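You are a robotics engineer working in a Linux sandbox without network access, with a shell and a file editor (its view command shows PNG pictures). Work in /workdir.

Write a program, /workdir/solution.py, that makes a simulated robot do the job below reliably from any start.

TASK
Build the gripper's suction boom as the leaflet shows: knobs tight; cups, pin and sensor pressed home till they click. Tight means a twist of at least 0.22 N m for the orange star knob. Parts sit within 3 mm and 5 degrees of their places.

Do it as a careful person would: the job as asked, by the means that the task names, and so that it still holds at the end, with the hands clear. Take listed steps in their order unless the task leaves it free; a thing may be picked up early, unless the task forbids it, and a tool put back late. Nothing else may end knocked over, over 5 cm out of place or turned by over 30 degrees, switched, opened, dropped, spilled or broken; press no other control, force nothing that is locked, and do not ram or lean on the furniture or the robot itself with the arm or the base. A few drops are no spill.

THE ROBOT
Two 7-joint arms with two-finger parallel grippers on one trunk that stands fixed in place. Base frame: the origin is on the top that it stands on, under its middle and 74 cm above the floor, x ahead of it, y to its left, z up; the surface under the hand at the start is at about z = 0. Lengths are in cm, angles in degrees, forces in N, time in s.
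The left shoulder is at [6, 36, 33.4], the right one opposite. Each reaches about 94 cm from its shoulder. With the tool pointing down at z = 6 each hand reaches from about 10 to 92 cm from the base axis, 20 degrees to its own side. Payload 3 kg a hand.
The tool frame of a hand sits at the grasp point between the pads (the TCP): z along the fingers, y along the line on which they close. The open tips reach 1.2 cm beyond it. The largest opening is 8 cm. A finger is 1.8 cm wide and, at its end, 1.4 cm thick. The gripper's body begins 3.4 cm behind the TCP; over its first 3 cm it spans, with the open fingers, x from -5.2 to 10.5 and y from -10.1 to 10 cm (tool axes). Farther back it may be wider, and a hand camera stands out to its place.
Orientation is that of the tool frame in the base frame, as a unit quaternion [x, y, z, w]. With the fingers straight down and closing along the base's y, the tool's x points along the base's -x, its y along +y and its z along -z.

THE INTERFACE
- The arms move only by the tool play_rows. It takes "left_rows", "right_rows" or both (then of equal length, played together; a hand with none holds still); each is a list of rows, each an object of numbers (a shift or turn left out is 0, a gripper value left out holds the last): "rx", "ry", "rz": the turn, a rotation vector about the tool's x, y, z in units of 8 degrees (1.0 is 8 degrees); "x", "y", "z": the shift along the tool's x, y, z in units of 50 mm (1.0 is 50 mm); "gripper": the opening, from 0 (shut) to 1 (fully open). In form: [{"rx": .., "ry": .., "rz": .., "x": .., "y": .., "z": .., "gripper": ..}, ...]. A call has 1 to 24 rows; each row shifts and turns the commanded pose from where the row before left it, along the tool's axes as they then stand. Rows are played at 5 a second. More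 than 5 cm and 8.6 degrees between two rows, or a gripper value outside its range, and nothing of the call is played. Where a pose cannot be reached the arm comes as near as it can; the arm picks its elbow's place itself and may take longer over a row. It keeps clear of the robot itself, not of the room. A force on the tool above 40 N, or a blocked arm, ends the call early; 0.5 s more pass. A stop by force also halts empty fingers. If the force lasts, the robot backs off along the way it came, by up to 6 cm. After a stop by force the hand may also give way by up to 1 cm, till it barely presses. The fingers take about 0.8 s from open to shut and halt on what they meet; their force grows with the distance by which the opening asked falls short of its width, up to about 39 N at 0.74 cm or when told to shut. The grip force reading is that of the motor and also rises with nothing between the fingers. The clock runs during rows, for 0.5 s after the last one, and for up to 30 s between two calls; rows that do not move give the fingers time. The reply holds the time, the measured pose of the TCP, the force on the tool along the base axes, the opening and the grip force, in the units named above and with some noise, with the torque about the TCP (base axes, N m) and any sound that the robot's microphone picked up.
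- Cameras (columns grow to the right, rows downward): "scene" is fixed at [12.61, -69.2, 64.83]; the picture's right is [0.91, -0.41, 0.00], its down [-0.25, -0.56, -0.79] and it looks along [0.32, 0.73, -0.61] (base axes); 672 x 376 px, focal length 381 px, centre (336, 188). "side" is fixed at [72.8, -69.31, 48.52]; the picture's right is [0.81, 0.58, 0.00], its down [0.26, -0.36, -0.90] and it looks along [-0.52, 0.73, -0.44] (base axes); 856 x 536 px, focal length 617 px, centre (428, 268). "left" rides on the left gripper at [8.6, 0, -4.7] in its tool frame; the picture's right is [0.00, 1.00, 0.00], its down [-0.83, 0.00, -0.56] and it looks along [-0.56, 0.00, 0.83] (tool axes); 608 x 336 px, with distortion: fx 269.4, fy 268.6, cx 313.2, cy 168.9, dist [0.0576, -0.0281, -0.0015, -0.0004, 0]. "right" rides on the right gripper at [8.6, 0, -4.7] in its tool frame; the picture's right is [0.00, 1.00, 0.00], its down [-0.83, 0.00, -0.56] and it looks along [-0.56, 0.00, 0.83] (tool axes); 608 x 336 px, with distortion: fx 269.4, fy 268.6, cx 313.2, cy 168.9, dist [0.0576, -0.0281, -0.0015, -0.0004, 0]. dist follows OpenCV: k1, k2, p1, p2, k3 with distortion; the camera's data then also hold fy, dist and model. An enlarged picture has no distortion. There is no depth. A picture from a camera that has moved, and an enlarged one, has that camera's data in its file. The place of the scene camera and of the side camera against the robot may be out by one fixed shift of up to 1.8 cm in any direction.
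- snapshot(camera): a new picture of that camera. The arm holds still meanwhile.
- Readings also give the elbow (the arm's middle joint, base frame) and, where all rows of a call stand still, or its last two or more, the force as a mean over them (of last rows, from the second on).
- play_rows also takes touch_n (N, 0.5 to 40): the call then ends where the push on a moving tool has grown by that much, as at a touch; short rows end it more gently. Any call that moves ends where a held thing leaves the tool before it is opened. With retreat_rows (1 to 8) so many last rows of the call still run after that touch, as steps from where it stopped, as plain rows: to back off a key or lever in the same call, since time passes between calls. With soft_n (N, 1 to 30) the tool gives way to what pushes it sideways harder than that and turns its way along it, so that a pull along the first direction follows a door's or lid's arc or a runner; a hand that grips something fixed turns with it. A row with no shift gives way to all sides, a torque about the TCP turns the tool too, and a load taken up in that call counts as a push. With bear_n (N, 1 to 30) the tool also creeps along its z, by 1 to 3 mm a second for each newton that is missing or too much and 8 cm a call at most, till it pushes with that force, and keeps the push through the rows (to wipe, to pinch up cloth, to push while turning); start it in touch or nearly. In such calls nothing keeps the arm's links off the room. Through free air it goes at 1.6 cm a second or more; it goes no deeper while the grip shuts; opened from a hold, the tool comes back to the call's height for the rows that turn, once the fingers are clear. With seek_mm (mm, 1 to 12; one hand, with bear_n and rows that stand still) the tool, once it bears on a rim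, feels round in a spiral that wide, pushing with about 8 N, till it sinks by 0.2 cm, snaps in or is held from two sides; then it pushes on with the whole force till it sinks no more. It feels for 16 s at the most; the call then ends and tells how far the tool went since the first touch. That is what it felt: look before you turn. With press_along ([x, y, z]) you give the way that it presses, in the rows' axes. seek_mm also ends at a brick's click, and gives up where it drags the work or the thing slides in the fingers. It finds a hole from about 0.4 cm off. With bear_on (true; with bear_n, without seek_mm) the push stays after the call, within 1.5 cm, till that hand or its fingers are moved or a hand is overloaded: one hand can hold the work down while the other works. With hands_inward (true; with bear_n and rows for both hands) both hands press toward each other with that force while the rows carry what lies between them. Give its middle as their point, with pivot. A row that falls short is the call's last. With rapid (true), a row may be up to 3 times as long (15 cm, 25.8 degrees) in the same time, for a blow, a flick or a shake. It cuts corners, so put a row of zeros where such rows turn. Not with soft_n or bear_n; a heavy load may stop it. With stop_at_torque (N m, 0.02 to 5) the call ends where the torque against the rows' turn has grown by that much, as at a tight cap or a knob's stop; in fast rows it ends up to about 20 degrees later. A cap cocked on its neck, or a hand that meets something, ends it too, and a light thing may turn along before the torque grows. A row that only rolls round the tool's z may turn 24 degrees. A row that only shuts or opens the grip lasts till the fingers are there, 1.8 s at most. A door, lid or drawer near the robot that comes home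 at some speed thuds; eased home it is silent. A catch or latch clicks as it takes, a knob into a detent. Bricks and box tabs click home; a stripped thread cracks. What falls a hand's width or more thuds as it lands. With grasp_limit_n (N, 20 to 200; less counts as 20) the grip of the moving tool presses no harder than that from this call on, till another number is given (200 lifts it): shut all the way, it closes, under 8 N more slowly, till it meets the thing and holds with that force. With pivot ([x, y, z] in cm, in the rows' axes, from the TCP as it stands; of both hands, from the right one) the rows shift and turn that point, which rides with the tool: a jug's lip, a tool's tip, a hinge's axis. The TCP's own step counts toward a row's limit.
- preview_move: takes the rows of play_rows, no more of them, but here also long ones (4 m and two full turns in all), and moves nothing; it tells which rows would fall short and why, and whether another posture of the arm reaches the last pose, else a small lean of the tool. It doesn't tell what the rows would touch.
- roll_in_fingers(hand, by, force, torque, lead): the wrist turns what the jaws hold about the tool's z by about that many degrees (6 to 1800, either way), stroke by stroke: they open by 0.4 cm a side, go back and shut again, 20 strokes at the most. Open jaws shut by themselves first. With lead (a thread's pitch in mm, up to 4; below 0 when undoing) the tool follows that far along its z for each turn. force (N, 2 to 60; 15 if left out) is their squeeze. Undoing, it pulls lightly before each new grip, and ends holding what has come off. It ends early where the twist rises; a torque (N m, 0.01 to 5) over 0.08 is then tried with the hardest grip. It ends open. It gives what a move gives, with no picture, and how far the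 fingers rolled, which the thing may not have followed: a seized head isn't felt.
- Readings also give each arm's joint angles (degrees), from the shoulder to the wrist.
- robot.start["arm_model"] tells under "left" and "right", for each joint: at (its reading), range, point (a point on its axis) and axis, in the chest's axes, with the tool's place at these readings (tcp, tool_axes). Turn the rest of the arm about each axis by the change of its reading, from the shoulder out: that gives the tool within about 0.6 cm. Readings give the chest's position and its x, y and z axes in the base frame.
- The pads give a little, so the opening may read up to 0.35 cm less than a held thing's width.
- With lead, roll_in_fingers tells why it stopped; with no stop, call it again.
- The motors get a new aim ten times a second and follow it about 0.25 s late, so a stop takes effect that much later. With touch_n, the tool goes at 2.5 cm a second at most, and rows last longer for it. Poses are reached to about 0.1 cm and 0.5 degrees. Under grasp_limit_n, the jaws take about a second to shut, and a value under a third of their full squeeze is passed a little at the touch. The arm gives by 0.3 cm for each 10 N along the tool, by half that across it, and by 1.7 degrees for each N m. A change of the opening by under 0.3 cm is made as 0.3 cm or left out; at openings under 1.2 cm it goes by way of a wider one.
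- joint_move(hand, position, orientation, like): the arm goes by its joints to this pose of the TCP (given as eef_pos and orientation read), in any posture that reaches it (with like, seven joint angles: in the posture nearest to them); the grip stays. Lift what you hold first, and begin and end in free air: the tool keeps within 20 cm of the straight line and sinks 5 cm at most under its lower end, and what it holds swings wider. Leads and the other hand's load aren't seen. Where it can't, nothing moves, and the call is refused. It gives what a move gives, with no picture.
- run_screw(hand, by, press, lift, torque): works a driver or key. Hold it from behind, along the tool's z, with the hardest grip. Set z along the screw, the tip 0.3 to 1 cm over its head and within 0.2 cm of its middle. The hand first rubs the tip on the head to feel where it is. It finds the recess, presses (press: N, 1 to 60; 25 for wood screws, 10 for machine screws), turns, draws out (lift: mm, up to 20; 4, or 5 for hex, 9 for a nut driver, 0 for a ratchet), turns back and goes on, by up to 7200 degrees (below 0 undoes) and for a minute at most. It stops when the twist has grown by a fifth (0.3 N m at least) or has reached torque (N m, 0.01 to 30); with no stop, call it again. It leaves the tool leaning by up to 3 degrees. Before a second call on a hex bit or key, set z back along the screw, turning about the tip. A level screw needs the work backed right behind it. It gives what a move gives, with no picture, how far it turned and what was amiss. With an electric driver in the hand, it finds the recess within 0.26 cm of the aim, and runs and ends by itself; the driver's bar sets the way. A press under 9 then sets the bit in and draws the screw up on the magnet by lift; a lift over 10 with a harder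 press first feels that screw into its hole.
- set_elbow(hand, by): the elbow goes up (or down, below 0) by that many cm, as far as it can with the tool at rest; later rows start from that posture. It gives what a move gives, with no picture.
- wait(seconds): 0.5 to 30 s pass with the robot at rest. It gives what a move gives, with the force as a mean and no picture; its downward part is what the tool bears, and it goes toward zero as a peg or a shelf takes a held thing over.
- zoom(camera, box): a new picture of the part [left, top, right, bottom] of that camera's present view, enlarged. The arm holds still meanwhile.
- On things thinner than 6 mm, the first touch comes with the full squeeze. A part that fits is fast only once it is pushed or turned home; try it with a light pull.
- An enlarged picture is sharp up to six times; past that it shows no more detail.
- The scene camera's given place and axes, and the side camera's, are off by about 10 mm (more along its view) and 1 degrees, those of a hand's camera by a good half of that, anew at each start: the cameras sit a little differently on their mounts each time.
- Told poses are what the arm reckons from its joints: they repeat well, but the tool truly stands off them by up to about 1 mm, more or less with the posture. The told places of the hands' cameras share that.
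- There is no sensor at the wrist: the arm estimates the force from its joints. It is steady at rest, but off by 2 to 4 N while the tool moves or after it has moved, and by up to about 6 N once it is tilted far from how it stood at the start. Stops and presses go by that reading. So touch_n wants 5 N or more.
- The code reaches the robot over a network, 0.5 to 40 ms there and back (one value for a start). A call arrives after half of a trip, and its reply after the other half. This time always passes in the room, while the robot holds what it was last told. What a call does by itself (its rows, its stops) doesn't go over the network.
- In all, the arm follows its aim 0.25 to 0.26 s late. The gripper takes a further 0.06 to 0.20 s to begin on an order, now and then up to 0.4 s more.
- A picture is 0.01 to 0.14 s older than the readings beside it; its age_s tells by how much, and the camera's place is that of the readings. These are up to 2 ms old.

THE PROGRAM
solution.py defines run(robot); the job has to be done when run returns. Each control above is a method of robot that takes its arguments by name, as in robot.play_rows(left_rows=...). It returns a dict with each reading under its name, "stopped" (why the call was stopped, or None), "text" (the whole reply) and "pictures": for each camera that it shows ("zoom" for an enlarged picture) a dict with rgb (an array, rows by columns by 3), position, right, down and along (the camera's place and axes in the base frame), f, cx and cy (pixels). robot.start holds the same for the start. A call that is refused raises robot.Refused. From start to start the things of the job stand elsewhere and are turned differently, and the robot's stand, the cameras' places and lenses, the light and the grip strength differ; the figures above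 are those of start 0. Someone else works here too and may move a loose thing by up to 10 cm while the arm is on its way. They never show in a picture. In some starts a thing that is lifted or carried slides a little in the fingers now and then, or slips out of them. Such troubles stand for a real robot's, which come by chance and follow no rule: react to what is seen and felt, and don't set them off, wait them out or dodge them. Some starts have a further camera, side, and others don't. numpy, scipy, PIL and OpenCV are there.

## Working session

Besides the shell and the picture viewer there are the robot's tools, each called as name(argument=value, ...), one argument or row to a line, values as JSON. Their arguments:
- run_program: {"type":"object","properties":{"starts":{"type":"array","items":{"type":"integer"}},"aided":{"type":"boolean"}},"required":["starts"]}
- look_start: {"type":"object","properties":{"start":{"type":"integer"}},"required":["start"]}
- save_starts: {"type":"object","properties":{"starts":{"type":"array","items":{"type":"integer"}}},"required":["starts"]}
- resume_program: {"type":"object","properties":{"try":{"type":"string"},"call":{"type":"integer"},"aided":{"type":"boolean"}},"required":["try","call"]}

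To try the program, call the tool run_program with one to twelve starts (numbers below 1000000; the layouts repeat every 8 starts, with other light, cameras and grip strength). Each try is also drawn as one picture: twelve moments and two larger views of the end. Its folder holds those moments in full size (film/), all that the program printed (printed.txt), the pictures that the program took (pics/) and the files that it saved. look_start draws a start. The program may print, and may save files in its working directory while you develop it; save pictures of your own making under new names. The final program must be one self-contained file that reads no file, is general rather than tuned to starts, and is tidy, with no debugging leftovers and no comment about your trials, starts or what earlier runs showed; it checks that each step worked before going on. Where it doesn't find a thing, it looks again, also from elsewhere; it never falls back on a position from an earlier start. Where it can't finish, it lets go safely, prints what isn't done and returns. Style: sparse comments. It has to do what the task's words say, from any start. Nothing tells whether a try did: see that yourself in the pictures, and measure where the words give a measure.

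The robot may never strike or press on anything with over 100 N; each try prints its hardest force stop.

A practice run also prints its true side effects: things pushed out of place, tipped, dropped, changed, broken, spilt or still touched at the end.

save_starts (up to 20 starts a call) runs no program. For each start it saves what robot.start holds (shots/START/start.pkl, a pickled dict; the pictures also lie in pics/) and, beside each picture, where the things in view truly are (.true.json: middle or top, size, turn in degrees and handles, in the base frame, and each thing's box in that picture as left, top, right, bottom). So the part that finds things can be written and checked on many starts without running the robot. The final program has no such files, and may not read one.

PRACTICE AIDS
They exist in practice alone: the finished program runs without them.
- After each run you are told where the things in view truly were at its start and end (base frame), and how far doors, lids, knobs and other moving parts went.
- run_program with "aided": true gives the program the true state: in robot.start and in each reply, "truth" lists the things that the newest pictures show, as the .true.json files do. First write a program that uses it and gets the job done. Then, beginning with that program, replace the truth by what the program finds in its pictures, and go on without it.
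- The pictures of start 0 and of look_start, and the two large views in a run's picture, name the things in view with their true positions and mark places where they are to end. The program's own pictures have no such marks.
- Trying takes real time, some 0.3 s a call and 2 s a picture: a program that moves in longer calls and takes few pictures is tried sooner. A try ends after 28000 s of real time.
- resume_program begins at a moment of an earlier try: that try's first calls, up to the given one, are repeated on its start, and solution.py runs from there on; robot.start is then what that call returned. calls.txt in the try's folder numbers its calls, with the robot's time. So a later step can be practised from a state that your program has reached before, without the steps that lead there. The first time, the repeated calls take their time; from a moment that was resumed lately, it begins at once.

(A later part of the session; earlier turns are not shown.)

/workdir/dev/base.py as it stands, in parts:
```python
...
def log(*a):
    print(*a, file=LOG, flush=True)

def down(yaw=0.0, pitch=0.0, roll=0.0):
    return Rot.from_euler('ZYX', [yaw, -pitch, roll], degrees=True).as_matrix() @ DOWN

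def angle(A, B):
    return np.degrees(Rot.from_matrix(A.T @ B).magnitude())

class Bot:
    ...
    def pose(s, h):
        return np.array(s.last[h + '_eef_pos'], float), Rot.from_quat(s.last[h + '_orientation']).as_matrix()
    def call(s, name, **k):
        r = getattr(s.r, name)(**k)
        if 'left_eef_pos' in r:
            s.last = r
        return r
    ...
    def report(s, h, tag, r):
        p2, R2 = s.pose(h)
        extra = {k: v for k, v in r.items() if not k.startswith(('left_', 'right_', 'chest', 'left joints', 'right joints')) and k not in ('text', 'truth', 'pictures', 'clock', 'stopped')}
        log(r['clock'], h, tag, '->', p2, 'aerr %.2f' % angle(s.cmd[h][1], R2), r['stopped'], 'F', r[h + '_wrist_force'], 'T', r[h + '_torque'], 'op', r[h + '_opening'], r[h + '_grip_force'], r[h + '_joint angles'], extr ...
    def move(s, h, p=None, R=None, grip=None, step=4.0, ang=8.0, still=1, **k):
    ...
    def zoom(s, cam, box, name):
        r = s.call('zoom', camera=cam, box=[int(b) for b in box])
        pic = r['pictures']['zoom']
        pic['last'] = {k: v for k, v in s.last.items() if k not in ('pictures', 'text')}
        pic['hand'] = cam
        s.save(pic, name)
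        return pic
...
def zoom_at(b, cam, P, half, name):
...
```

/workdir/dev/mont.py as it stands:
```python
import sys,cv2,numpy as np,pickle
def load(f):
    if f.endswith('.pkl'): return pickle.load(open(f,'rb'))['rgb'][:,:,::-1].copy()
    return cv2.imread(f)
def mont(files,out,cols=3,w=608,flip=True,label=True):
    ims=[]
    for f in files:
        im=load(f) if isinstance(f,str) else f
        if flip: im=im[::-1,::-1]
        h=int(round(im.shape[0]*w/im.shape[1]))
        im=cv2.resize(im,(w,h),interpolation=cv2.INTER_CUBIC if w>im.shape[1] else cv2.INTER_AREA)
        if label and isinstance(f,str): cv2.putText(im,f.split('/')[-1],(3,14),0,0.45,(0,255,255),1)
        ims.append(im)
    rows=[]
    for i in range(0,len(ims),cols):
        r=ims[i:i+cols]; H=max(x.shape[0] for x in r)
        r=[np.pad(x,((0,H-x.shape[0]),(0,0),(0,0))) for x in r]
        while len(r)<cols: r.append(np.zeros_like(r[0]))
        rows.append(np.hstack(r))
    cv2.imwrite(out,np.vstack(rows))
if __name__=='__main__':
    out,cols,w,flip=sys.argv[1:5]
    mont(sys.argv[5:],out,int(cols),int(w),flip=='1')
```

View /workdir/tmp/a.png

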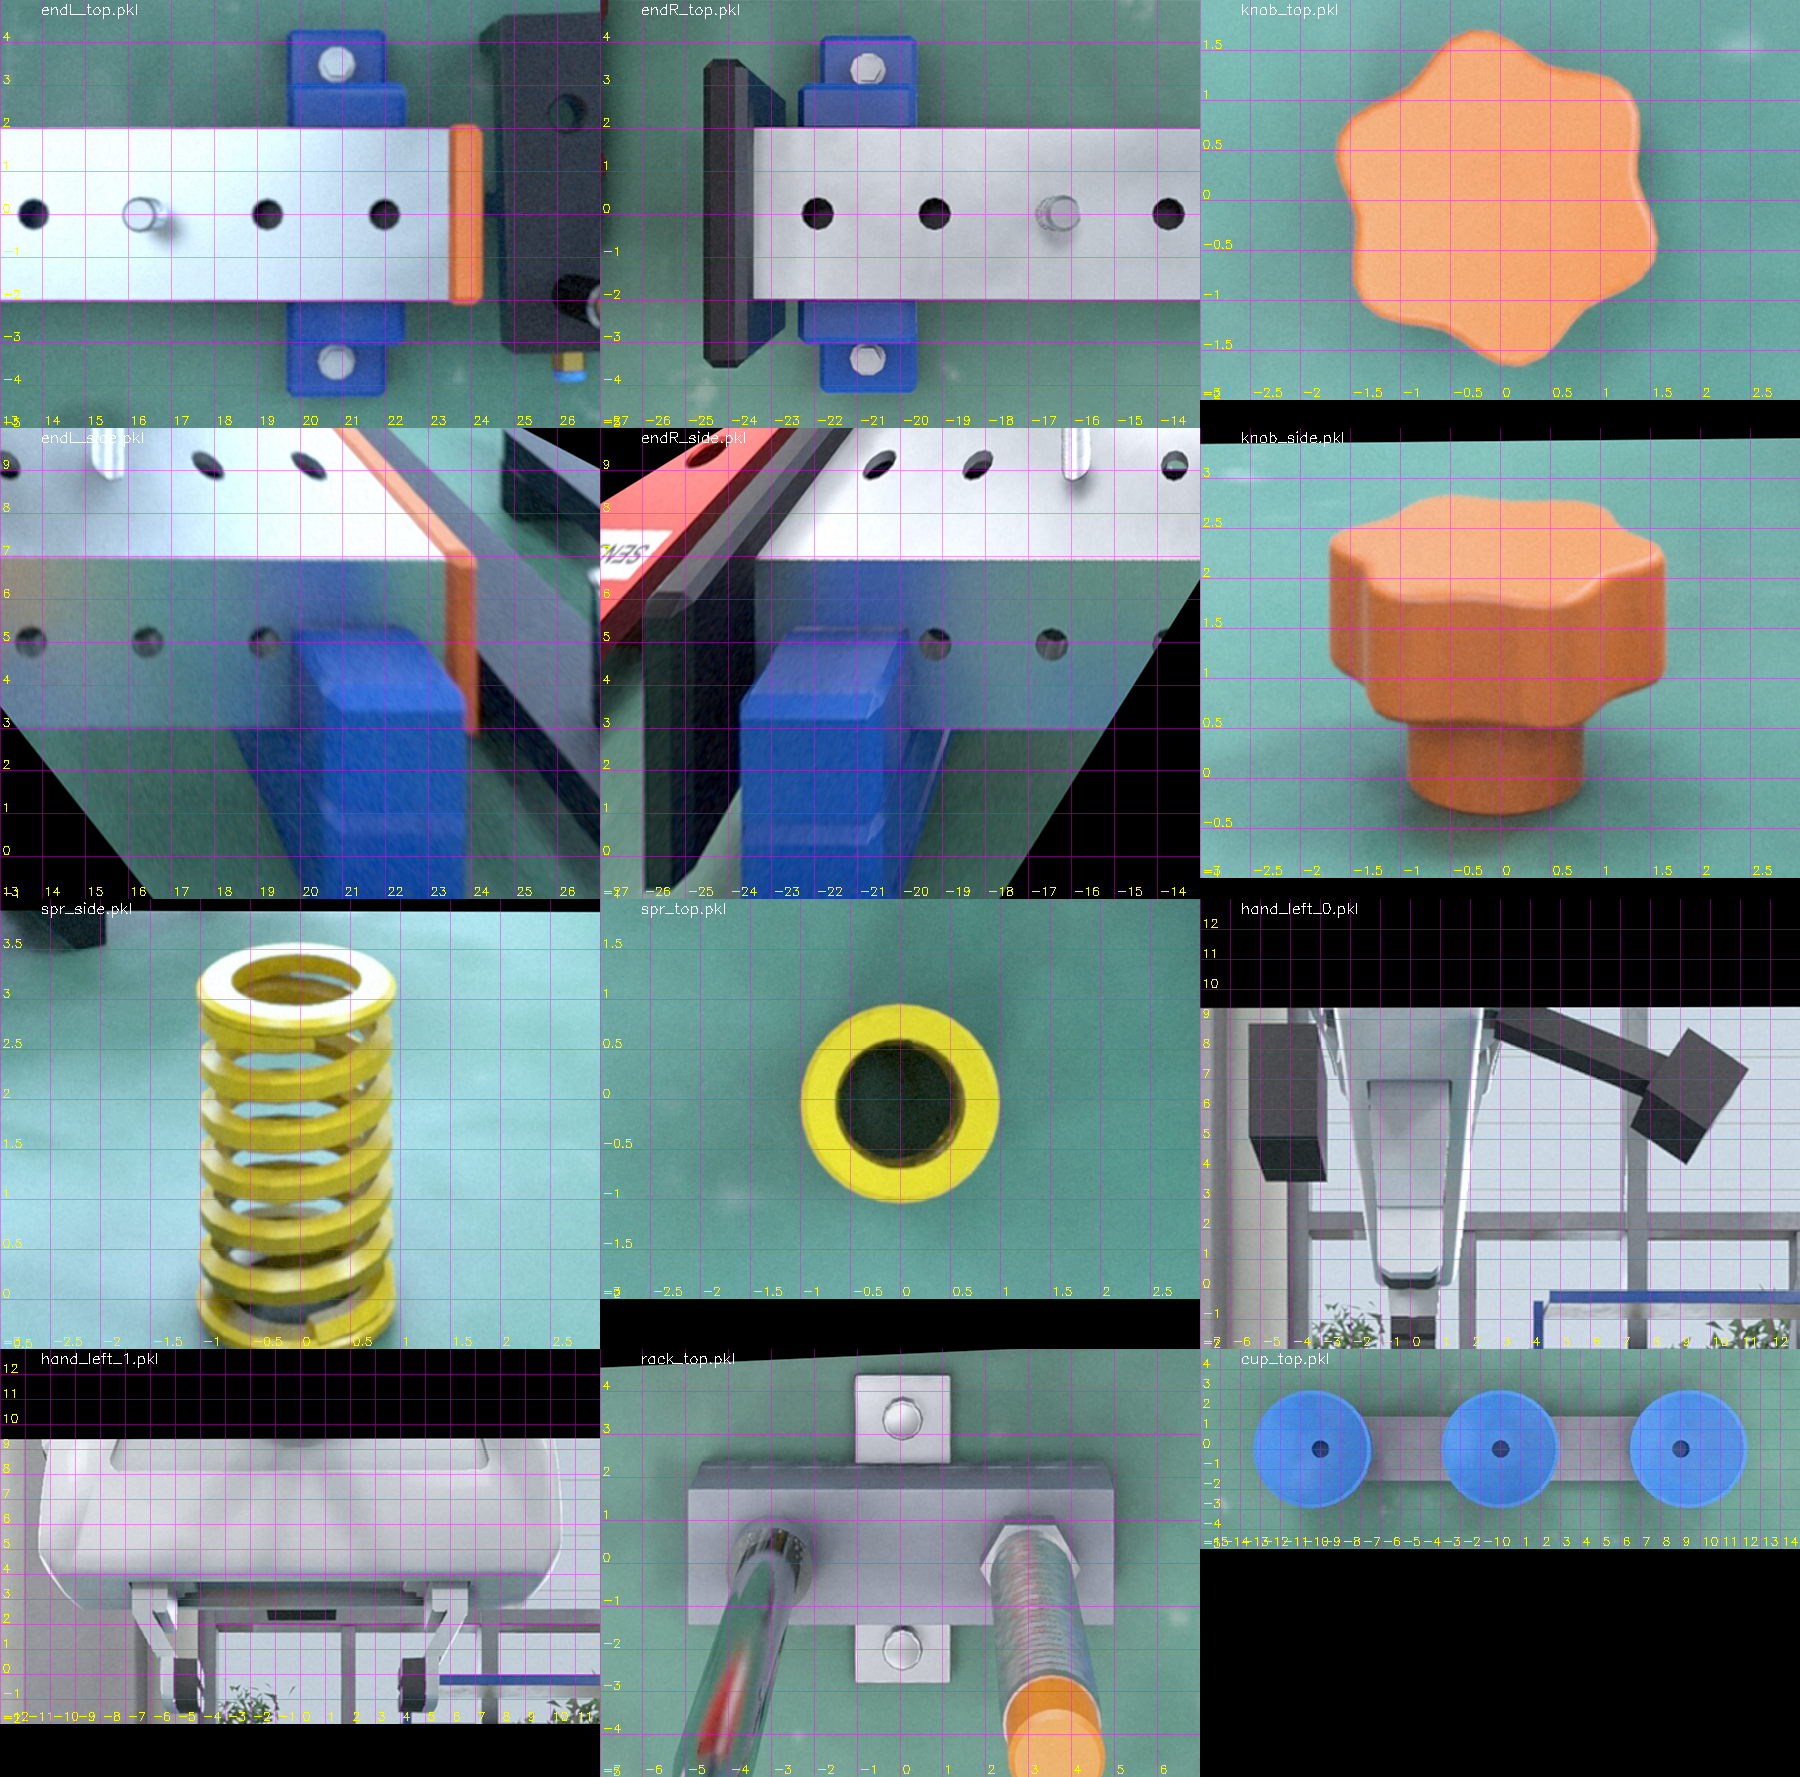

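View /workdir/tmp/b.png

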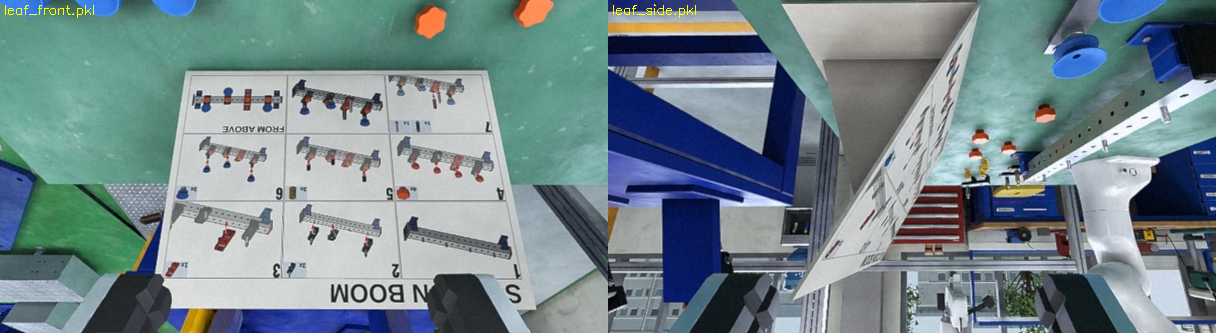

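```bash
cd /workdir; cat >> dev/base.py <<'EOF'

def fine(b, h, p, R, n=3):
    p = np.array(p, float)
    b.move(h, p, R, step=2.5)
    for i in range(n):
        q, Q = b.pose(h)
        if np.linalg.norm(q - p) < 0.04 and angle(Q, R) < 0.25:
            break
        c, C = b.cmd[h]
        b.move(h, c + 0.8 * (p - q), Rot.from_rotvec(0.8 * Rot.from_matrix(R @ Q.T).as_rotvec()).as_matrix() @ C)

def grip(b, h, w, **k):
    r = b.call('play_rows', **{h + '_rows': [dict(gripper=w / 8), dict(x=0.0), dict(x=0.0)]}, **k)
    b.report(h, 'grip %s' % w, r)
    return r

def raw(b, h, name, **k):
    r = b.call(name, **k)
    b.report(h, '%s %s' % (name, {a: v for a, v in k.items() if 'rows' not in a}), r)
    b.cmd[h] = b.pose(h)
    return r

def truth(b, name, near):
    T = b.call('snapshot', camera='side')['truth']
    T = T['things'] if isinstance(T, dict) else T
    T = [t for t in T if name in t['name']]
    t = min(T, key=lambda t: np.linalg.norm(np.array(t['centre'][:2]) - near[:2]))
    log('TRUTH', {k: v for k, v in t.items() if k != 'box'})
    return t
EOF
cat dev/base.py > solution.py; cat >> solution.py <<'EOF'

def run(robot):
    b = Bot(robot)
    h = 'left'
    b.move('right', [45, -40, 32])
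    a = np.radians(30.3); u = np.array([np.cos(a), np.sin(a), 0])
    S = np.array([40.3, 50.4, 5.0]) + 2.75 * u
    R = down(30.3)
    b.move(h, S + [0, 0, 8], R, grip=4)
    b.zoom(h, [0, 0, 608, 336], 'a0')
    fine(b, h, S + 0.25 * u, R)
    b.zoom(h, [0, 0, 608, 336], 'a1')
    grip(b, h, 0)
    b.zoom(h, [0, 0, 608, 336], 'a2')
    b.move(h, S + [0, 0, 12], R)
    b.zoom(h, [0, 0, 608, 336], 'a3')
    truth(b, 'arm', S)
    T = np.array([35, 19.5, 10.2])
    b.move(h, T + [0, 0, 7], down())
    fine(b, h, T + [0, 0, 2.6], down())
    b.zoom(h, [0, 0, 608, 336], 'a4')
    zoom_at(b, 'side', [32, 19.5, 9], 10, 'a5')
    b.move(h, T + [0, 0, -0.5], down(), step=0.3, touch_n=6)
    zoom_at(b, 'side', [32, 19.5, 9], 10, 'a6')
    grip(b, h, 3)
    truth(b, 'arm', T)
    b.move(h, T + [0, 0, 8], down())
    # knob
    K = np.array([45.7, 20.9, 2.1]); R = down(22)
    b.move(h, K + [0, 0, 14], R, grip=5)
    fine(b, h, K, R)
    grip(b, h, 0)
    b.move(h, K + [0, 0, 14], R)
    b.zoom(h, [0, 0, 608, 336], 'a7')
    T = np.array([30, 19.5, 10.3])
    b.move(h, T + [0, 0, 6], down())
    fine(b, h, T + [0, 0, 1.4], down())
    b.zoom(h, [0, 0, 608, 336], 'a8')
    b.move(h, T + [0, 0, -0.5], down(), step=0.2, touch_n=6)
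    truth(b, 'knob', T)
    for i in range(4):
        r = raw(b, h, 'roll_in_fingers', hand=h, by=900, force=20, torque=0.35, lead=1.25)
        log(r['text'].split('chest axes')[-1], '|||', r['text'][:200])
        truth(b, 'knob', T)
        zoom_at(b, 'side', [32, 19.5, 9], 10, f'k{i}')
        if r['stopped']: break
    b.move(h, b.pose(h)[0] + [0, 0, 8])
EOF
```

```text
(no output)
```

run_program(
  starts=[0],
  aided=true,
)

```text
start 0: the program ran to its end; ended at 43 s after 44 calls; force stops 1, the hardest at 52 N; side effects: none; picture: runs/007_start0/film.png
truly, at the start (base frame, cm): black cup arm middle [29.5, 30.5, 3.7], turned -88.0 degrees; yellow stem spring middle [41.3, 29.7, 1.7], turned -90.0 degrees; black cup arm middle [29.9, 38.3, 3.7], turned -87.0 degrees; yellow stem spring middle [40.6, 36.3, 1.7], turned -73.0 degrees; black cup arm middle [40.3, 50.4, 3.7], turned -60.0 degrees; yellow stem spring middle [44.6, 39.7, 1.7], turned -78.0 degrees; red locator block middle [26.0, -28.3, 1.5], turned -91.0 degrees; blue bellows cup middle [43.0, -19.0, 2.9], turned -90.0 degrees; blue bellows cup middle [43.0, -27.0, 2.9], turned -90.0 degrees; blue bellows cup middle [43.0, -35.0, 2.9], turned -90.0 degrees; tall locating pin middle [26.0, -37.0, 5.6], turned -90.0 degrees; orange-tipped sensor middle [32.0, -37.0, 4.6], turned -90.0 degrees; orange star knob middle [45.7, 20.9, 1.2], turned -68.0 degrees; orange star knob middle [38.1, -1.1, 1.2], turned -70.0 degrees; orange star knob middle [38.9, 16.4, 1.2], turned -90.0 degrees; orange star knob middle [47.0, 9.4, 1.2], turned -112.0 degrees
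truly, at the end (base frame, cm): black cup arm middle [29.4, 30.5, 3.7], turned -89.0 degrees; yellow stem spring middle [41.3, 29.7, 1.7], turned -90.0 degrees; black cup arm middle [29.9, 38.3, 3.7], turned -87.0 degrees; yellow stem spring middle [40.6, 36.3, 1.7], turned -73.0 degrees; black cup arm middle [39.2, 24.1, 1.5], turned 4.0 degrees; yellow stem spring middle [44.6, 39.7, 1.7], turned -78.0 degrees; red locator block middle [26.0, -28.3, 1.5], turned -91.0 degrees; blue bellows cup middle [43.0, -19.0, 2.9], turned -90.0 degrees; blue bellows cup middle [43.0, -27.0, 2.9], turned -90.0 degrees; blue bellows cup middle [43.0, -35.0, 2.9], turned -90.0 degrees; tall locating pin middle [26.0, -37.0, 5.6], turned -90.0 degrees; orange-tipped sensor middle [32.0, -37.0, 4.6], turned -90.0 degrees; orange star knob middle [53.8, 23.0, 1.2], turned -69.0 degrees; orange star knob middle [38.1, -1.1, 1.2], turned -70.0 degrees; orange star knob middle [38.9, 16.4, 1.2], turned -90.0 degrees; orange star knob middle [47.0, 9.4, 1.2], turned -112.0 degrees
```

```bash
cd /workdir; R=runs/007_start0; sed -E 's/ \[([-0-9.]+, ){6}[-0-9.]+\]//' $R/log.txt | cut -c1-260; python3 dev/mont.py tmp/a.png 4 450 1 $R/a[0-4].pkl $R/a[78].pkl;  python3 dev/mont.py tmp/b.png 3 500 0 $R/a[56].pkl $R/k0.pkl
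```

```text
2.1 right move [ 45. -40.  32.] {} -> [ 44.99 -40.01  31.99] aerr 0.11 None F [-0.3, -0.6, 1.1] T [0.03, -0.14, -0.06] op 8.01 0.0 {}
4.7 left move [42.67 51.79 13.  ] {} -> [42.6  51.87 13.01] aerr 0.26 None F [0.0, 0.1, -0.1] T [-0.04, -0.06, 0.01] op 3.99 0.1 {}
6.2 left move [42.89 51.91  5.  ] {} -> [42.9  51.87  4.96] aerr 0.27 None F [0.2, -0.5, -0.3] T [-0.32, 0.01, 0.09] op 3.99 0.0 {}
7.1 left move [42.88 51.95  5.03] {} -> [42.89 51.88  4.97] aerr 0.44 None F [0.2, -0.3, -0.1] T [-0.32, -0.01, 0.09] op 3.99 0.1 {}
8.0 left move [42.88 51.98  5.06] {} -> [42.84 51.96  5.03] aerr 0.19 None F [0.3, 0.0, -0.5] T [-0.24, -0.09, 0.12] op 3.99 0.3 {}
8.9 left move [42.92 51.94  5.03] {} -> [42.93 51.91  5.06] aerr 0.30 None F [-0.3, -0.6, -0.5] T [-0.23, -0.12, 0.18] op 3.99 0.0 {}
10.4 left grip 0 -> [42.92 51.92  5.05] aerr 0.30 None F [-0.5, -0.5, -0.5] T [-0.23, -0.13, 0.17] op 1.19 39.8 {}
11.7 left move [42.67 51.79 17.  ] {} -> [42.55 51.8  17.04] aerr 0.17 None F [1.1, -0.6, -2.1] T [-0.05, -0.04, -0.01] op 1.19 39.4 {}
TRUTH {'name': 'black cup arm', 'centre': [40.0, 50.3, 15.7], 'size': [3.6, 10.2, 7.3], 'yaw': -60.0, 'tilt': 0, 'foot_top_z': [12.0, 19.3]}
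14.2 left move [35.  19.5 17.2] {} -> [34.9  19.48 17.2 ] aerr 0.11 None F [-1.1, 0.5, -2.2] T [-0.27, -0.32, 0.07] op 1.19 39.1 {}
15.3 left move [35.  19.5 12.8] {} -> [34.94 19.47 12.8 ] aerr 0.16 None F [-0.4, -0.2, -1.6] T [-0.11, -0.15, 0.14] op 1.19 38.9 {}
16.2 left move [35.05 19.52 12.8 ] {} -> [35.09 19.5  12.77] aerr 0.29 None F [-0.5, -0.1, -1.7] T [-0.13, -0.19, 0.11] op 1.19 39.3 {}
17.1 left move [34.98 19.52 12.82] {} -> [34.93 19.48 12.77] aerr 0.42 None F [-0.3, 0.2, -2.3] T [-0.17, -0.29, 0.13] op 1.19 38.8 {}
18.0 left move [35.03 19.54 12.85] {} -> [34.96 19.59 12.86] aerr 0.17 None F [-0.1, 0.1, -2.6] T [-0.18, -0.31, 0.07] op 1.19 38.9 {}
19.5 left move [35.  19.5  9.7] {'touch_n': 6} -> [34.99 19.54 12.1 ] aerr 0.36 stopped in row 4 (left hand): the force on the tool changed by as much as was asked; the commanded pose now lies on the row's line, as far along as the tool got F [-0.4, 0.6, -2.6]
20.8 left grip 3 -> [34.99 19.54 12.1 ] aerr 0.00 None F [-0.4, 0.6, -1.1] T [-0.15, -0.32, 0.06] op 3.01 0.0 {}
TRUTH {'name': 'black cup arm', 'centre': [32.0, 19.5, 10.7], 'size': [3.6, 10.2, 7.3], 'yaw': -90.0, 'tilt': 3, 'foot_top_z': [6.7, 14.6]}
21.9 left move [35.  19.5 18.2] {} -> [34.94 19.5  18.25] aerr 0.23 None F [0.4, -0.4, -0.8] T [-0.21, -0.14, -0.01] op 3.01 0.1 {}
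23.3 left move [45.7 20.9 16.1] {} -> [45.79 20.94 16.1 ] aerr 0.25 None F [-0.7, -0.7, -0.5] T [-0.16, -0.12, -0.01] op 5.0 0.1 {}
25.2 left move [45.7 20.9  2.1] {} -> [45.71 20.94  2.12] aerr 0.31 None F [-0.7, 0.3, -1.0] T [-0.17, -0.15, 0.07] op 5.0 0.0 {}
26.1 left move [45.69 20.87  2.08] {} -> [45.69 20.93  2.14] aerr 0.49 None F [-0.8, 0.3, -1.0] T [-0.17, -0.15, 0.06] op 5.0 0.1 {}
27.0 left move [45.7  20.84  2.05] {} -> [45.68 20.83  2.06] aerr 0.36 None F [-0.2, 0.7, -1.2] T [-0.21, -0.12, -0.01] op 5.0 0.1 {}
27.9 left move [45.72 20.9   2.08] {} -> [45.71 20.96  2.16] aerr 0.26 None F [0.1, 0.5, -1.7] T [-0.33, -0.11, -0.06] op 5.0 0.1 {}
29.4 left grip 0 -> [45.72 20.98  2.09] aerr 0.35 None F [0.4, 0.3, -1.7] T [-0.28, -0.13, -0.11] op 0.0 26.6 {}
30.9 left move [45.7 20.9 16.1] {} -> [45.7  20.93 16.13] aerr 0.19 None F [0.5, 0.2, -0.1] T [-0.03, -0.1, 0.08] op 0.0 26.7 {}
33.2 left move [30.  19.5 16.3] {} -> [29.98 19.52 16.3 ] aerr 0.11 None F [-0.4, -1.0, 0.4] T [-0.15, -0.17, 0.11] op 0.0 26.7 {}
34.3 left move [30.  19.5 11.7] {} -> [30.01 19.48 11.64] aerr 0.20 None F [0.4, -0.5, 0.2] T [-0.2, 0.03, 0.04] op 0.0 26.8 {}
35.2 left move [29.99 19.52 11.75] {} -> [30.   19.48 11.74] aerr 0.31 None F [0.3, -0.6, -0.5] T [-0.19, 0.06, -0.06] op 0.0 26.9 {}
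36.1 left move [29.99 19.53 11.72] {} -> [30.   19.48 11.73] aerr 0.43 None F [0.4, -0.5, -0.4] T [-0.19, 0.07, -0.06] op 0.0 26.5 {}
38.6 left move [30.  19.5  9.8] {'touch_n': 6} -> [30.05 19.59 10.15] aerr 0.26 stopped in row 11 (left hand): the force on the tool passed its limit at 52 N (the readings are from after the stop); the commanded pose is now the measured one F [0.4, -0.3, 0.1] 
TRUTH {'name': 'orange star knob', 'centre': [38.9, 16.4, 1.2], 'size': [3.4, 3.1, 2.4], 'yaw': -90.0, 'tilt': 0, 'foot_top_z': [0.0, 2.4]}
41.2 left roll_in_fingers {'hand': 'left', 'by': 900, 'force': 20, 'torque': 0.35, 'lead': 1.25} -> [30.07 19.57 10.17] aerr 0.00 the jaws are shut, and hold nothing F [0.4, -0.4, 0.7] T [-0.27, -0.22, 0.05] op 0.0 0.0 {'stops so far': '1, the hardest at 52 N'
: [[1.0, 0.0, 0.0], [0.0, 1.0, 0.0], [0.0, 0.0, 1.0]]
stops so far: 1, the hardest at 52 N
fingers rolled: 0.0
strokes: 0
stopped: the jaws are shut, and hold nothing ||| clock: 41.2
left_eef_pos: [30.07, 19.57, 10.17]
left_orientation: [0.0, 1.0, 0.001, -0.002]
left_wrist_force: [0.4, -0.4, 0.7]
left_mean force: [0.32, -0.42, 0.9]
left_torque: [-0.27, -0.22, 0.05]
lef
TRUTH {'name': 'orange star knob', 'centre': [38.9, 16.4, 1.2], 'size': [3.4, 3.1, 2.4], 'yaw': -90.0, 'tilt': 0, 'foot_top_z': [0.0, 2.4]}
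42.5 left move [30.07 19.57 18.17] {} -> [30.   19.55 18.17] aerr 0.11 None F [-0.1, -0.8, -0.3] T [-0.13, -0.06, -0.08] op 0.0 0.0 {'stops so far': '1, the hardest at 52 N'}
```

View /workdir/tmp/a.png

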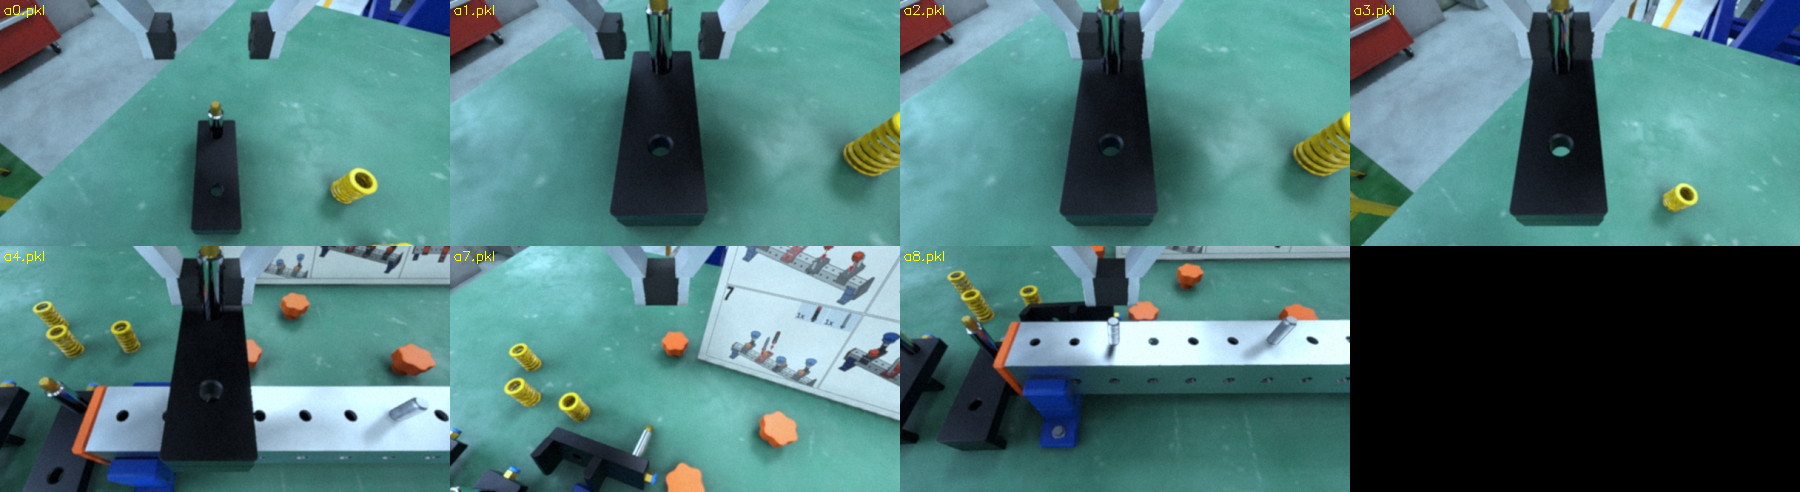

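View /workdir/tmp/b.png

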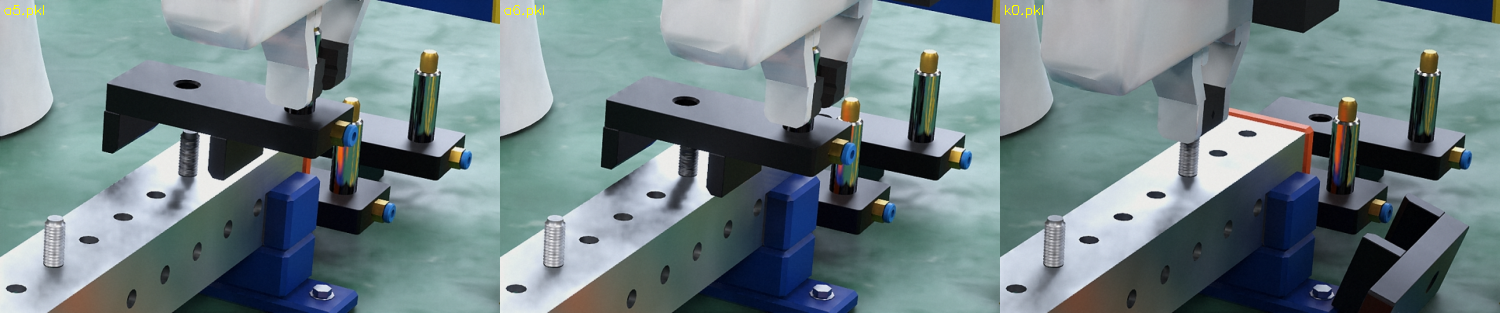

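```bash
cd /workdir; python3 - <<'EOF'
s=open('dev/base.py').read()
a=s.index('def fine'); b=s.index('def grip')
s=s[:a]+"def fine(b, h, p, R):\n    b.move(h, p, R, step=2.5)\n\n"+s[b:]
s=s.replace("r[h + '_joint angles'], extra)","extra)").replace("'aerr %.2f' % angle(s.cmd[h][1], R2), r['stopped']","'aerr %.2f' % angle(s.cmd[h][1], R2), (r['stopped'] or '')[:150]")
s=s.replace("log('TRUTH', {k: v for k, v in t.items() if k != 'box'})","log('TRUTH', *[v for k, v in t.items() if k not in ('box', 'size')])")
open('dev/base.py','w').write(s)
EOF
cat dev/base.py > solution.py; cat >> solution.py <<'EOF'

def run(robot):
    b = Bot(robot)
    h = 'left'
    b.move('right', [45, -40, 32])
    a = np.radians(30.3); u = np.array([np.cos(a), np.sin(a), 0])
    S = np.array([40.3, 50.4, 5.0]) + 2.72 * u
    R = down(30.3)
    b.move(h, S + [0, 0, 8], R, grip=4)
    fine(b, h, S, R)
    grip(b, h, 0)
    b.move(h, S + [0, 0, 12], R)
    T = np.array([35, 19.5, 10.2])
    b.move(h, T + [0, 0, 7], down())
    fine(b, h, T + [0, 0, 2.6], down())
    truth(b, 'arm', T)
    b.move(h, T + [0, 0, -0.5], down(), step=0.15, touch_n=6)
    grip(b, h, 3)
    truth(b, 'arm', T)
    b.move(h, T + [0, 0, 8], down())
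    # knob
    K = np.array([45.7, 20.9, 2.1]); R = down(22)
    b.move(h, K + [0, 0, 14], R, grip=5)
    t = truth(b, 'knob', K)
    fine(b, h, K, R)
    grip(b, h, 0)
    b.move(h, K + [0, 0, 14], R)
    b.zoom(h, [0, 0, 608, 336], 'a7')
    T = np.array([30, 19.5, 10.3])
    b.move(h, T + [0, 0, 6], down())
    fine(b, h, T + [0, 0, 1.4], down())
    b.zoom(h, [0, 0, 608, 336], 'a8')
    b.move(h, T + [0, 0, -0.5], down(), step=0.1, touch_n=6)
    truth(b, 'knob', T)
    for i in range(4):
        r = raw(b, h, 'roll_in_fingers', hand=h, by=900, force=20, torque=0.35, lead=1.25)
        truth(b, 'knob', T)
        zoom_at(b, 'side', [32, 19.5, 9], 10, f'k{i}')
        if r['stopped']: break
    b.move(h, b.pose(h)[0] + [0, 0, 8])
EOF
```

```text
(no output)
```

run_program(
  starts=[0],
  aided=true,
)

```text
start 0: the program ran to its end; ended at 289 s after 36 calls; force stops 1, the hardest at 62 N; side effects: none; picture: runs/008_start0/film.png
truly, at the start (base frame, cm): black cup arm middle [29.5, 30.5, 3.7], turned -88.0 degrees; yellow stem spring middle [41.3, 29.7, 1.7], turned -90.0 degrees; black cup arm middle [29.9, 38.3, 3.7], turned -87.0 degrees; yellow stem spring middle [40.6, 36.3, 1.7], turned -73.0 degrees; black cup arm middle [40.3, 50.4, 3.7], turned -60.0 degrees; yellow stem spring middle [44.6, 39.7, 1.7], turned -78.0 degrees; red locator block middle [26.0, -28.3, 1.5], turned -91.0 degrees; blue bellows cup middle [43.0, -19.0, 2.9], turned -90.0 degrees; blue bellows cup middle [43.0, -27.0, 2.9], turned -90.0 degrees; blue bellows cup middle [43.0, -35.0, 2.9], turned -90.0 degrees; tall locating pin middle [26.0, -37.0, 5.6], turned -90.0 degrees; orange-tipped sensor middle [32.0, -37.0, 4.6], turned -90.0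 degrees; orange star knob middle [45.7, 20.9, 1.2], turned -68.0 degrees; orange star knob middle [38.1, -1.1, 1.2], turned -70.0 degrees; orange star knob middle [38.9, 16.4, 1.2], turned -90.0 degrees; orange star knob middle [47.0, 9.4, 1.2], turned -112.0 degrees
truly, at the end (base frame, cm): black cup arm middle [29.5, 30.5, 3.7], turned -88.0 degrees; yellow stem spring middle [41.3, 29.7, 1.7], turned -90.0 degrees; black cup arm middle [29.9, 38.3, 3.7], turned -87.0 degrees; yellow stem spring middle [40.6, 36.3, 1.7], turned -73.0 degrees; black cup arm middle [32.3, 19.5, 8.9], turned -90.0 degrees; yellow stem spring middle [44.6, 39.7, 1.7], turned -78.0 degrees; red locator block middle [26.0, -28.3, 1.5], turned -91.0 degrees; blue bellows cup middle [43.0, -19.0, 2.9], turned -90.0 degrees; blue bellows cup middle [43.0, -27.0, 2.9], turned -90.0 degrees; blue bellows cup middle [43.0, -35.0, 2.9], turned -90.0 degrees; tall locating pin middle [26.0, -37.0, 5.6], turned -90.0 degrees; orange-tipped sensor middle [32.0, -37.0, 4.6], turned -90.0 degrees; orange star knob middle [30.0, 19.5, 9.6], turned 11.0 degrees; orange star knob middle [38.1, -1.1, 1.2], turned -70.0 degrees; orange star knob middle [38.9, 16.4, 1.2], turned -90.0 degrees; orange star knob middle [47.0, 9.4, 1.2], turned -112.0 degrees
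```

```bash
cd /workdir; R=$(ls -d runs/* | tail -1); tail -n +6 $R/log.txt | cut -c1-420;  python3 dev/mont.py tmp/b.png 3 500 0 $R/a[78].pkl $R/k?.pkl
```

```text
11.5 left move [35.  19.5 17.2] {} -> [34.96 19.53 17.2 ] aerr 0.16  F [0.0, 0.2, -1.6] T [-0.09, -0.08, -0.12] op 1.19 38.7 {}
12.6 left move [35.  19.5 12.8] {} -> [34.99 19.48 12.76] aerr 0.16  F [0.0, -0.1, -1.3] T [-0.1, -0.16, 0.09] op 1.19 38.9 {}
TRUTH black cup arm [32.3, 19.5, 11.4] -90.0 0 [7.8, 15.1]
17.1 left move [35.  19.5  9.7] {'touch_n': 6} -> [35.03 19.49 10.19] aerr 0.20 stopped in row 20 (left hand): the force on the tool changed by as much as was asked; the commanded pose now lies on the row's line, as far along as t F [-0.4, 0.1, -1.1] T [-0.19, -0.22, 0.05] op 1.19 38.8 {'stopped in row 20 (left hand)': "the force on the tool changed by as much as was asked; the commanded pose now lies on the row's li
18.6 left grip 3 -> [35.03 19.49 10.16] aerr 0.00  F [-0.2, -0.1, 0.3] T [-0.17, -0.11, 0.07] op 3.01 0.1 {}
TRUTH black cup arm [32.3, 19.5, 8.9] -90.0 0 [5.2, 12.5]
19.9 left move [35.  19.5 18.2] {} -> [34.96 19.54 18.18] aerr 0.23  F [0.0, -0.3, -0.7] T [-0.12, -0.1, 0.0] op 3.01 0.0 {}
21.2 left move [45.7 20.9 16.1] {} -> [45.66 20.87 16.02] aerr 0.40  F [0.1, 0.0, 0.3] T [-0.28, -0.21, 0.12] op 5.0 0.1 {}
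TRUTH orange star knob [45.7, 20.9, 1.2] -68.0 0 [0.0, 2.4]
23.1 left move [45.7 20.9  2.1] {} -> [45.68 20.88  2.94] aerr 1.04 stopped in row 7 (left hand): the force on the tool passed its limit at 62 N (the readings are from after the stop); the commanded pose is now the mea F [-0.7, -1.3, 0.1] T [-0.16, -0.11, 0.06] op 5.0 0.1 {'stops so far': '1, the hardest at 62 N', 'stopped in row 7 (left hand)': 'the force on the tool passed its limit at 62 N (the readings are from a
24.6 left grip 0 -> [45.73 20.85  2.96] aerr 0.51  F [-1.0, -1.3, 2.6] T [-0.15, -0.14, 0.02] op 3.33 38.8 {'stops so far': '1, the hardest at 62 N'}
26.1 left move [45.7 20.9 16.1] {} -> [45.63 20.88 16.07] aerr 0.37  F [0.2, 0.2, -0.8] T [-0.32, -0.05, -0.07] op 3.33 39.3 {'stops so far': '1, the hardest at 62 N'}
28.3 left move [30.  19.5 16.3] {} -> [29.88 19.52 16.13] aerr 0.62  F [0.4, -0.3, -1.0] T [-0.21, -0.07, -0.06] op 3.33 39.3 {'stops so far': '1, the hardest at 62 N'}
29.4 left move [30.  19.5 11.7] {} -> [29.98 19.5  11.77] aerr 0.62  F [-1.1, 0.8, 9.4] T [-0.1, -0.14, 0.07] op 3.33 39.3 {'stops so far': '1, the hardest at 62 N'}
30.5 left move [30.  19.5  9.8] {'touch_n': 6} -> [29.98 19.5  11.77] aerr 0.63 stopped in row 3 (left hand): the force on the tool changed by as much as was asked; the commanded pose now lies on the row's line, as far along as th F [0.5, -0.4, 1.7] T [-0.1, -0.16, 0.07] op 3.33 39.1 {'stops so far': '1, the hardest at 62 N', 'stopped in row 3 (left hand)': "the force on the tool changed by as much as was asked; the 
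TRUTH orange star knob [30.0, 19.5, 10.1] -90.0 0 [8.9, 11.3]
90.2 left roll_in_fingers {'hand': 'left', 'by': 900, 'force': 20, 'torque': 0.35, 'lead': 1.25} -> [29.97 19.54 11.52] aerr 141.71  F [-0.7, -0.7, -1.3] T [-0.07, -0.24, 0.12] op 5.14 0.1 {'stops so far': '1, the hardest at 62 N', 'fingers rolled': 425.0, 'strokes': 8}
TRUTH orange star knob [30.0, 19.5, 9.9] -155.0 0 [8.7, 11.1]
154.7 left roll_in_fingers {'hand': 'left', 'by': 900, 'force': 20, 'torque': 0.35, 'lead': 1.25} -> [30.06 19.48 11.26] aerr 3.93  F [0.7, 0.2, -0.3] T [-0.2, -0.07, 0.12] op 4.65 0.0 {'stops so far': '1, the hardest at 62 N', 'fingers rolled': 322.0, 'strokes': 8}
TRUTH orange star knob [30.0, 19.5, 9.8] -118.0 0 [8.6, 11.0]
221.1 left roll_in_fingers {'hand': 'left', 'by': 900, 'force': 20, 'torque': 0.35, 'lead': 1.25} -> [30.13 19.36 11.1 ] aerr 6.83  F [0.4, -0.1, -0.3] T [-0.27, -0.09, 0.04] op 5.0 0.2 {'stops so far': '1, the hardest at 62 N', 'fingers rolled': 302.0, 'strokes': 8}
TRUTH orange star knob [30.0, 19.5, 9.7] -62.0 0 [8.5, 10.9]
288.3 left roll_in_fingers {'hand': 'left', 'by': 900, 'force': 20, 'torque': 0.35, 'lead': 1.25} -> [30.04 19.44 10.91] aerr 1.64  F [0.9, 0.5, -0.3] T [-0.34, -0.03, 0.03] op 4.9 0.0 {'stops so far': '1, the hardest at 62 N', 'fingers rolled': 297.0, 'strokes': 8}
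TRUTH orange star knob [30.0, 19.5, 9.6] 11.0 0 [8.4, 10.8]
289.5 left move [30.04 19.44 18.91] {} -> [29.83 19.58 18.97] aerr 0.35  F [-0.4, 0.1, -0.3] T [-0.22, -0.22, 0.06] op 4.9 0.1 {'stops so far': '1, the hardest at 62 N'}
```

View /workdir/tmp/b.png

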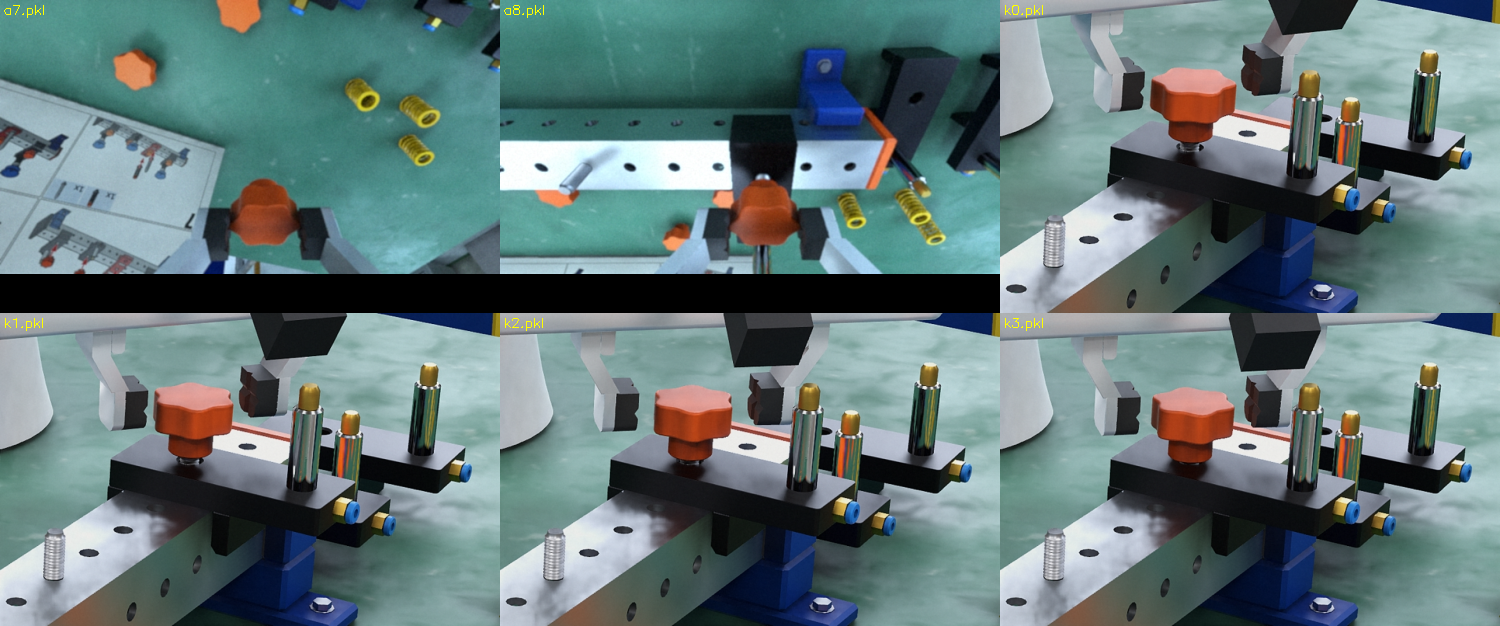

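```bash
cd /workdir; python3 - <<'EOF'
s=open('dev/base.py').read()
s=s.replace("if not k.startswith(('left_', 'right_', 'chest', 'left joints', 'right joints'))","if not k.startswith(('left_', 'right_', 'chest', 'left joints', 'right joints', 'stopped', 'stops so'))")
s=s.replace("(r['stopped'] or '')[:150]","(r['stopped'] or '').replace('the force on the tool changed by as much as was asked', 'TOUCH').split('; the comm')[0].replace(' hand)', ')')[:250]")
open('dev/base.py','w').write(s)
EOF
cat dev/base.py > solution.py; cat >> solution.py <<'EOF'

def run(robot):
    b = Bot(robot)
    h = 'left'
    b.move('right', [45, -40, 32])
    a = np.radians(30.3); u = np.array([np.cos(a), np.sin(a), 0])
    S = np.array([40.3, 50.4, 5.0]) + 2.72 * u
    R = down(30.3)
    b.move(h, S + [0, 0, 8], R, grip=4)
    fine(b, h, S, R)
    grip(b, h, 0)
    b.move(h, S + [0, 0, 12], R)
    T = np.array([35, 19.5, 10.2])
    b.move(h, T + [0, 0, 7], down())
    fine(b, h, T + [0, 0, 2.6], down())
    b.move(h, T + [0, 0, -0.5], down(), step=0.15, touch_n=6)
    grip(b, h, 3)
    b.move(h, T + [0, 0, 8], down())
    K = np.array([47, 9.4, 2.1]); R = down(8)
    b.move(h, K + [0, 0, 14], R, grip=5)
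    fine(b, h, K, R)
    grip(b, h, 0)
    b.move(h, K + [0, 0, 14], R)
    T = np.array([30, 19.5, 10.3]); R0 = down(60)
    b.move(h, T + [0, 0, 6], R0)
    fine(b, h, T + [0, 0, 1.4], R0)
    log('=====')
    b.move(h, T + [0, 0, -0.5], R0, step=0.1, touch_n=6)
    truth(b, 'knob', T)
    z = b.pose(h)[0][2]
    tight = False
    for i in range(14):
        rows = [dict(rz=20 / 8, z=0.125 / 18 / 5)] * 9
        r = raw(b, h, 'play_rows', left_rows=rows, stop_at_torque=0.25)
        truth(b, 'knob', T)
        if r['stopped']:
            tight = True
            break
        z -= 0.0625
        grip(b, h, 3.9)
        b.cmd[h] = (np.array([30, 19.5, z]), down(-120))
        b.call('play_rows', left_rows=[dict(rz=-20 / 8)] * 9)
        b.cmd[h] = (np.array([30, 19.5, z]), R0)
        b.call('play_rows', left_rows=[dict(gripper=0)])
    for i in range(16):
        raw(b, h, 'play_rows', left_rows=[dict(rz=2.5 / 8)] * 2 + [dict(x=0)] * 2)
        truth(b, 'knob', T)
    grip(b, h, 3.9)
    b.move(h, b.pose(h)[0] + [0, 0, 8])
EOF
```

```text
(no output)
```

run_program(
  starts=[0],
  aided=true,
)

```text
start 0: the program ran to its end; ended at 72 s after 64 calls; force stops 0; side effects: none; picture: runs/009_start0/film.png
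truly, at the start (base frame, cm): black cup arm middle [29.5, 30.5, 3.7], turned -88.0 degrees; yellow stem spring middle [41.3, 29.7, 1.7], turned -90.0 degrees; black cup arm middle [29.9, 38.3, 3.7], turned -87.0 degrees; yellow stem spring middle [40.6, 36.3, 1.7], turned -73.0 degrees; black cup arm middle [40.3, 50.4, 3.7], turned -60.0 degrees; yellow stem spring middle [44.6, 39.7, 1.7], turned -78.0 degrees; red locator block middle [26.0, -28.3, 1.5], turned -91.0 degrees; blue bellows cup middle [43.0, -19.0, 2.9], turned -90.0 degrees; blue bellows cup middle [43.0, -27.0, 2.9], turned -90.0 degrees; blue bellows cup middle [43.0, -35.0, 2.9], turned -90.0 degrees; tall locating pin middle [26.0, -37.0, 5.6], turned -90.0 degrees; orange-tipped sensor middle [32.0, -37.0, 4.6], turned -90.0 degrees; orange star knob middle [45.7, 20.9, 1.2], turned -68.0 degrees; orange star knob middle [38.1, -1.1, 1.2], turned -70.0 degrees; orange star knob middle [38.9, 16.4, 1.2], turned -90.0 degrees; orange star knob middle [47.0, 9.4, 1.2], turned -112.0 degrees
truly, at the end (base frame, cm): black cup arm middle [29.5, 30.5, 3.7], turned -88.0 degrees; yellow stem spring middle [41.3, 29.7, 1.7], turned -90.0 degrees; black cup arm middle [29.9, 38.3, 3.7], turned -87.0 degrees; yellow stem spring middle [40.6, 36.3, 1.7], turned -73.0 degrees; black cup arm middle [32.3, 19.5, 8.9], turned -90.0 degrees; yellow stem spring middle [44.6, 39.7, 1.7], turned -78.0 degrees; red locator block middle [26.0, -28.3, 1.5], turned -91.0 degrees; blue bellows cup middle [43.0, -19.0, 2.9], turned -90.0 degrees; blue bellows cup middle [43.0, -27.0, 2.9], turned -90.0 degrees; blue bellows cup middle [43.0, -35.0, 2.9], turned -90.0 degrees; tall locating pin middle [26.0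, -37.0, 5.6], turned -90.0 degrees; orange-tipped sensor middle [32.0, -37.0, 4.6], turned -90.0 degrees; orange star knob middle [45.7, 20.9, 1.2], turned -68.0 degrees; orange star knob middle [38.1, -1.1, 1.2], turned -70.0 degrees; orange star knob middle [38.9, 16.4, 1.2], turned -90.0 degrees; orange star knob middle [30.0, 19.5, 9.9], turned 161.0 degrees
```

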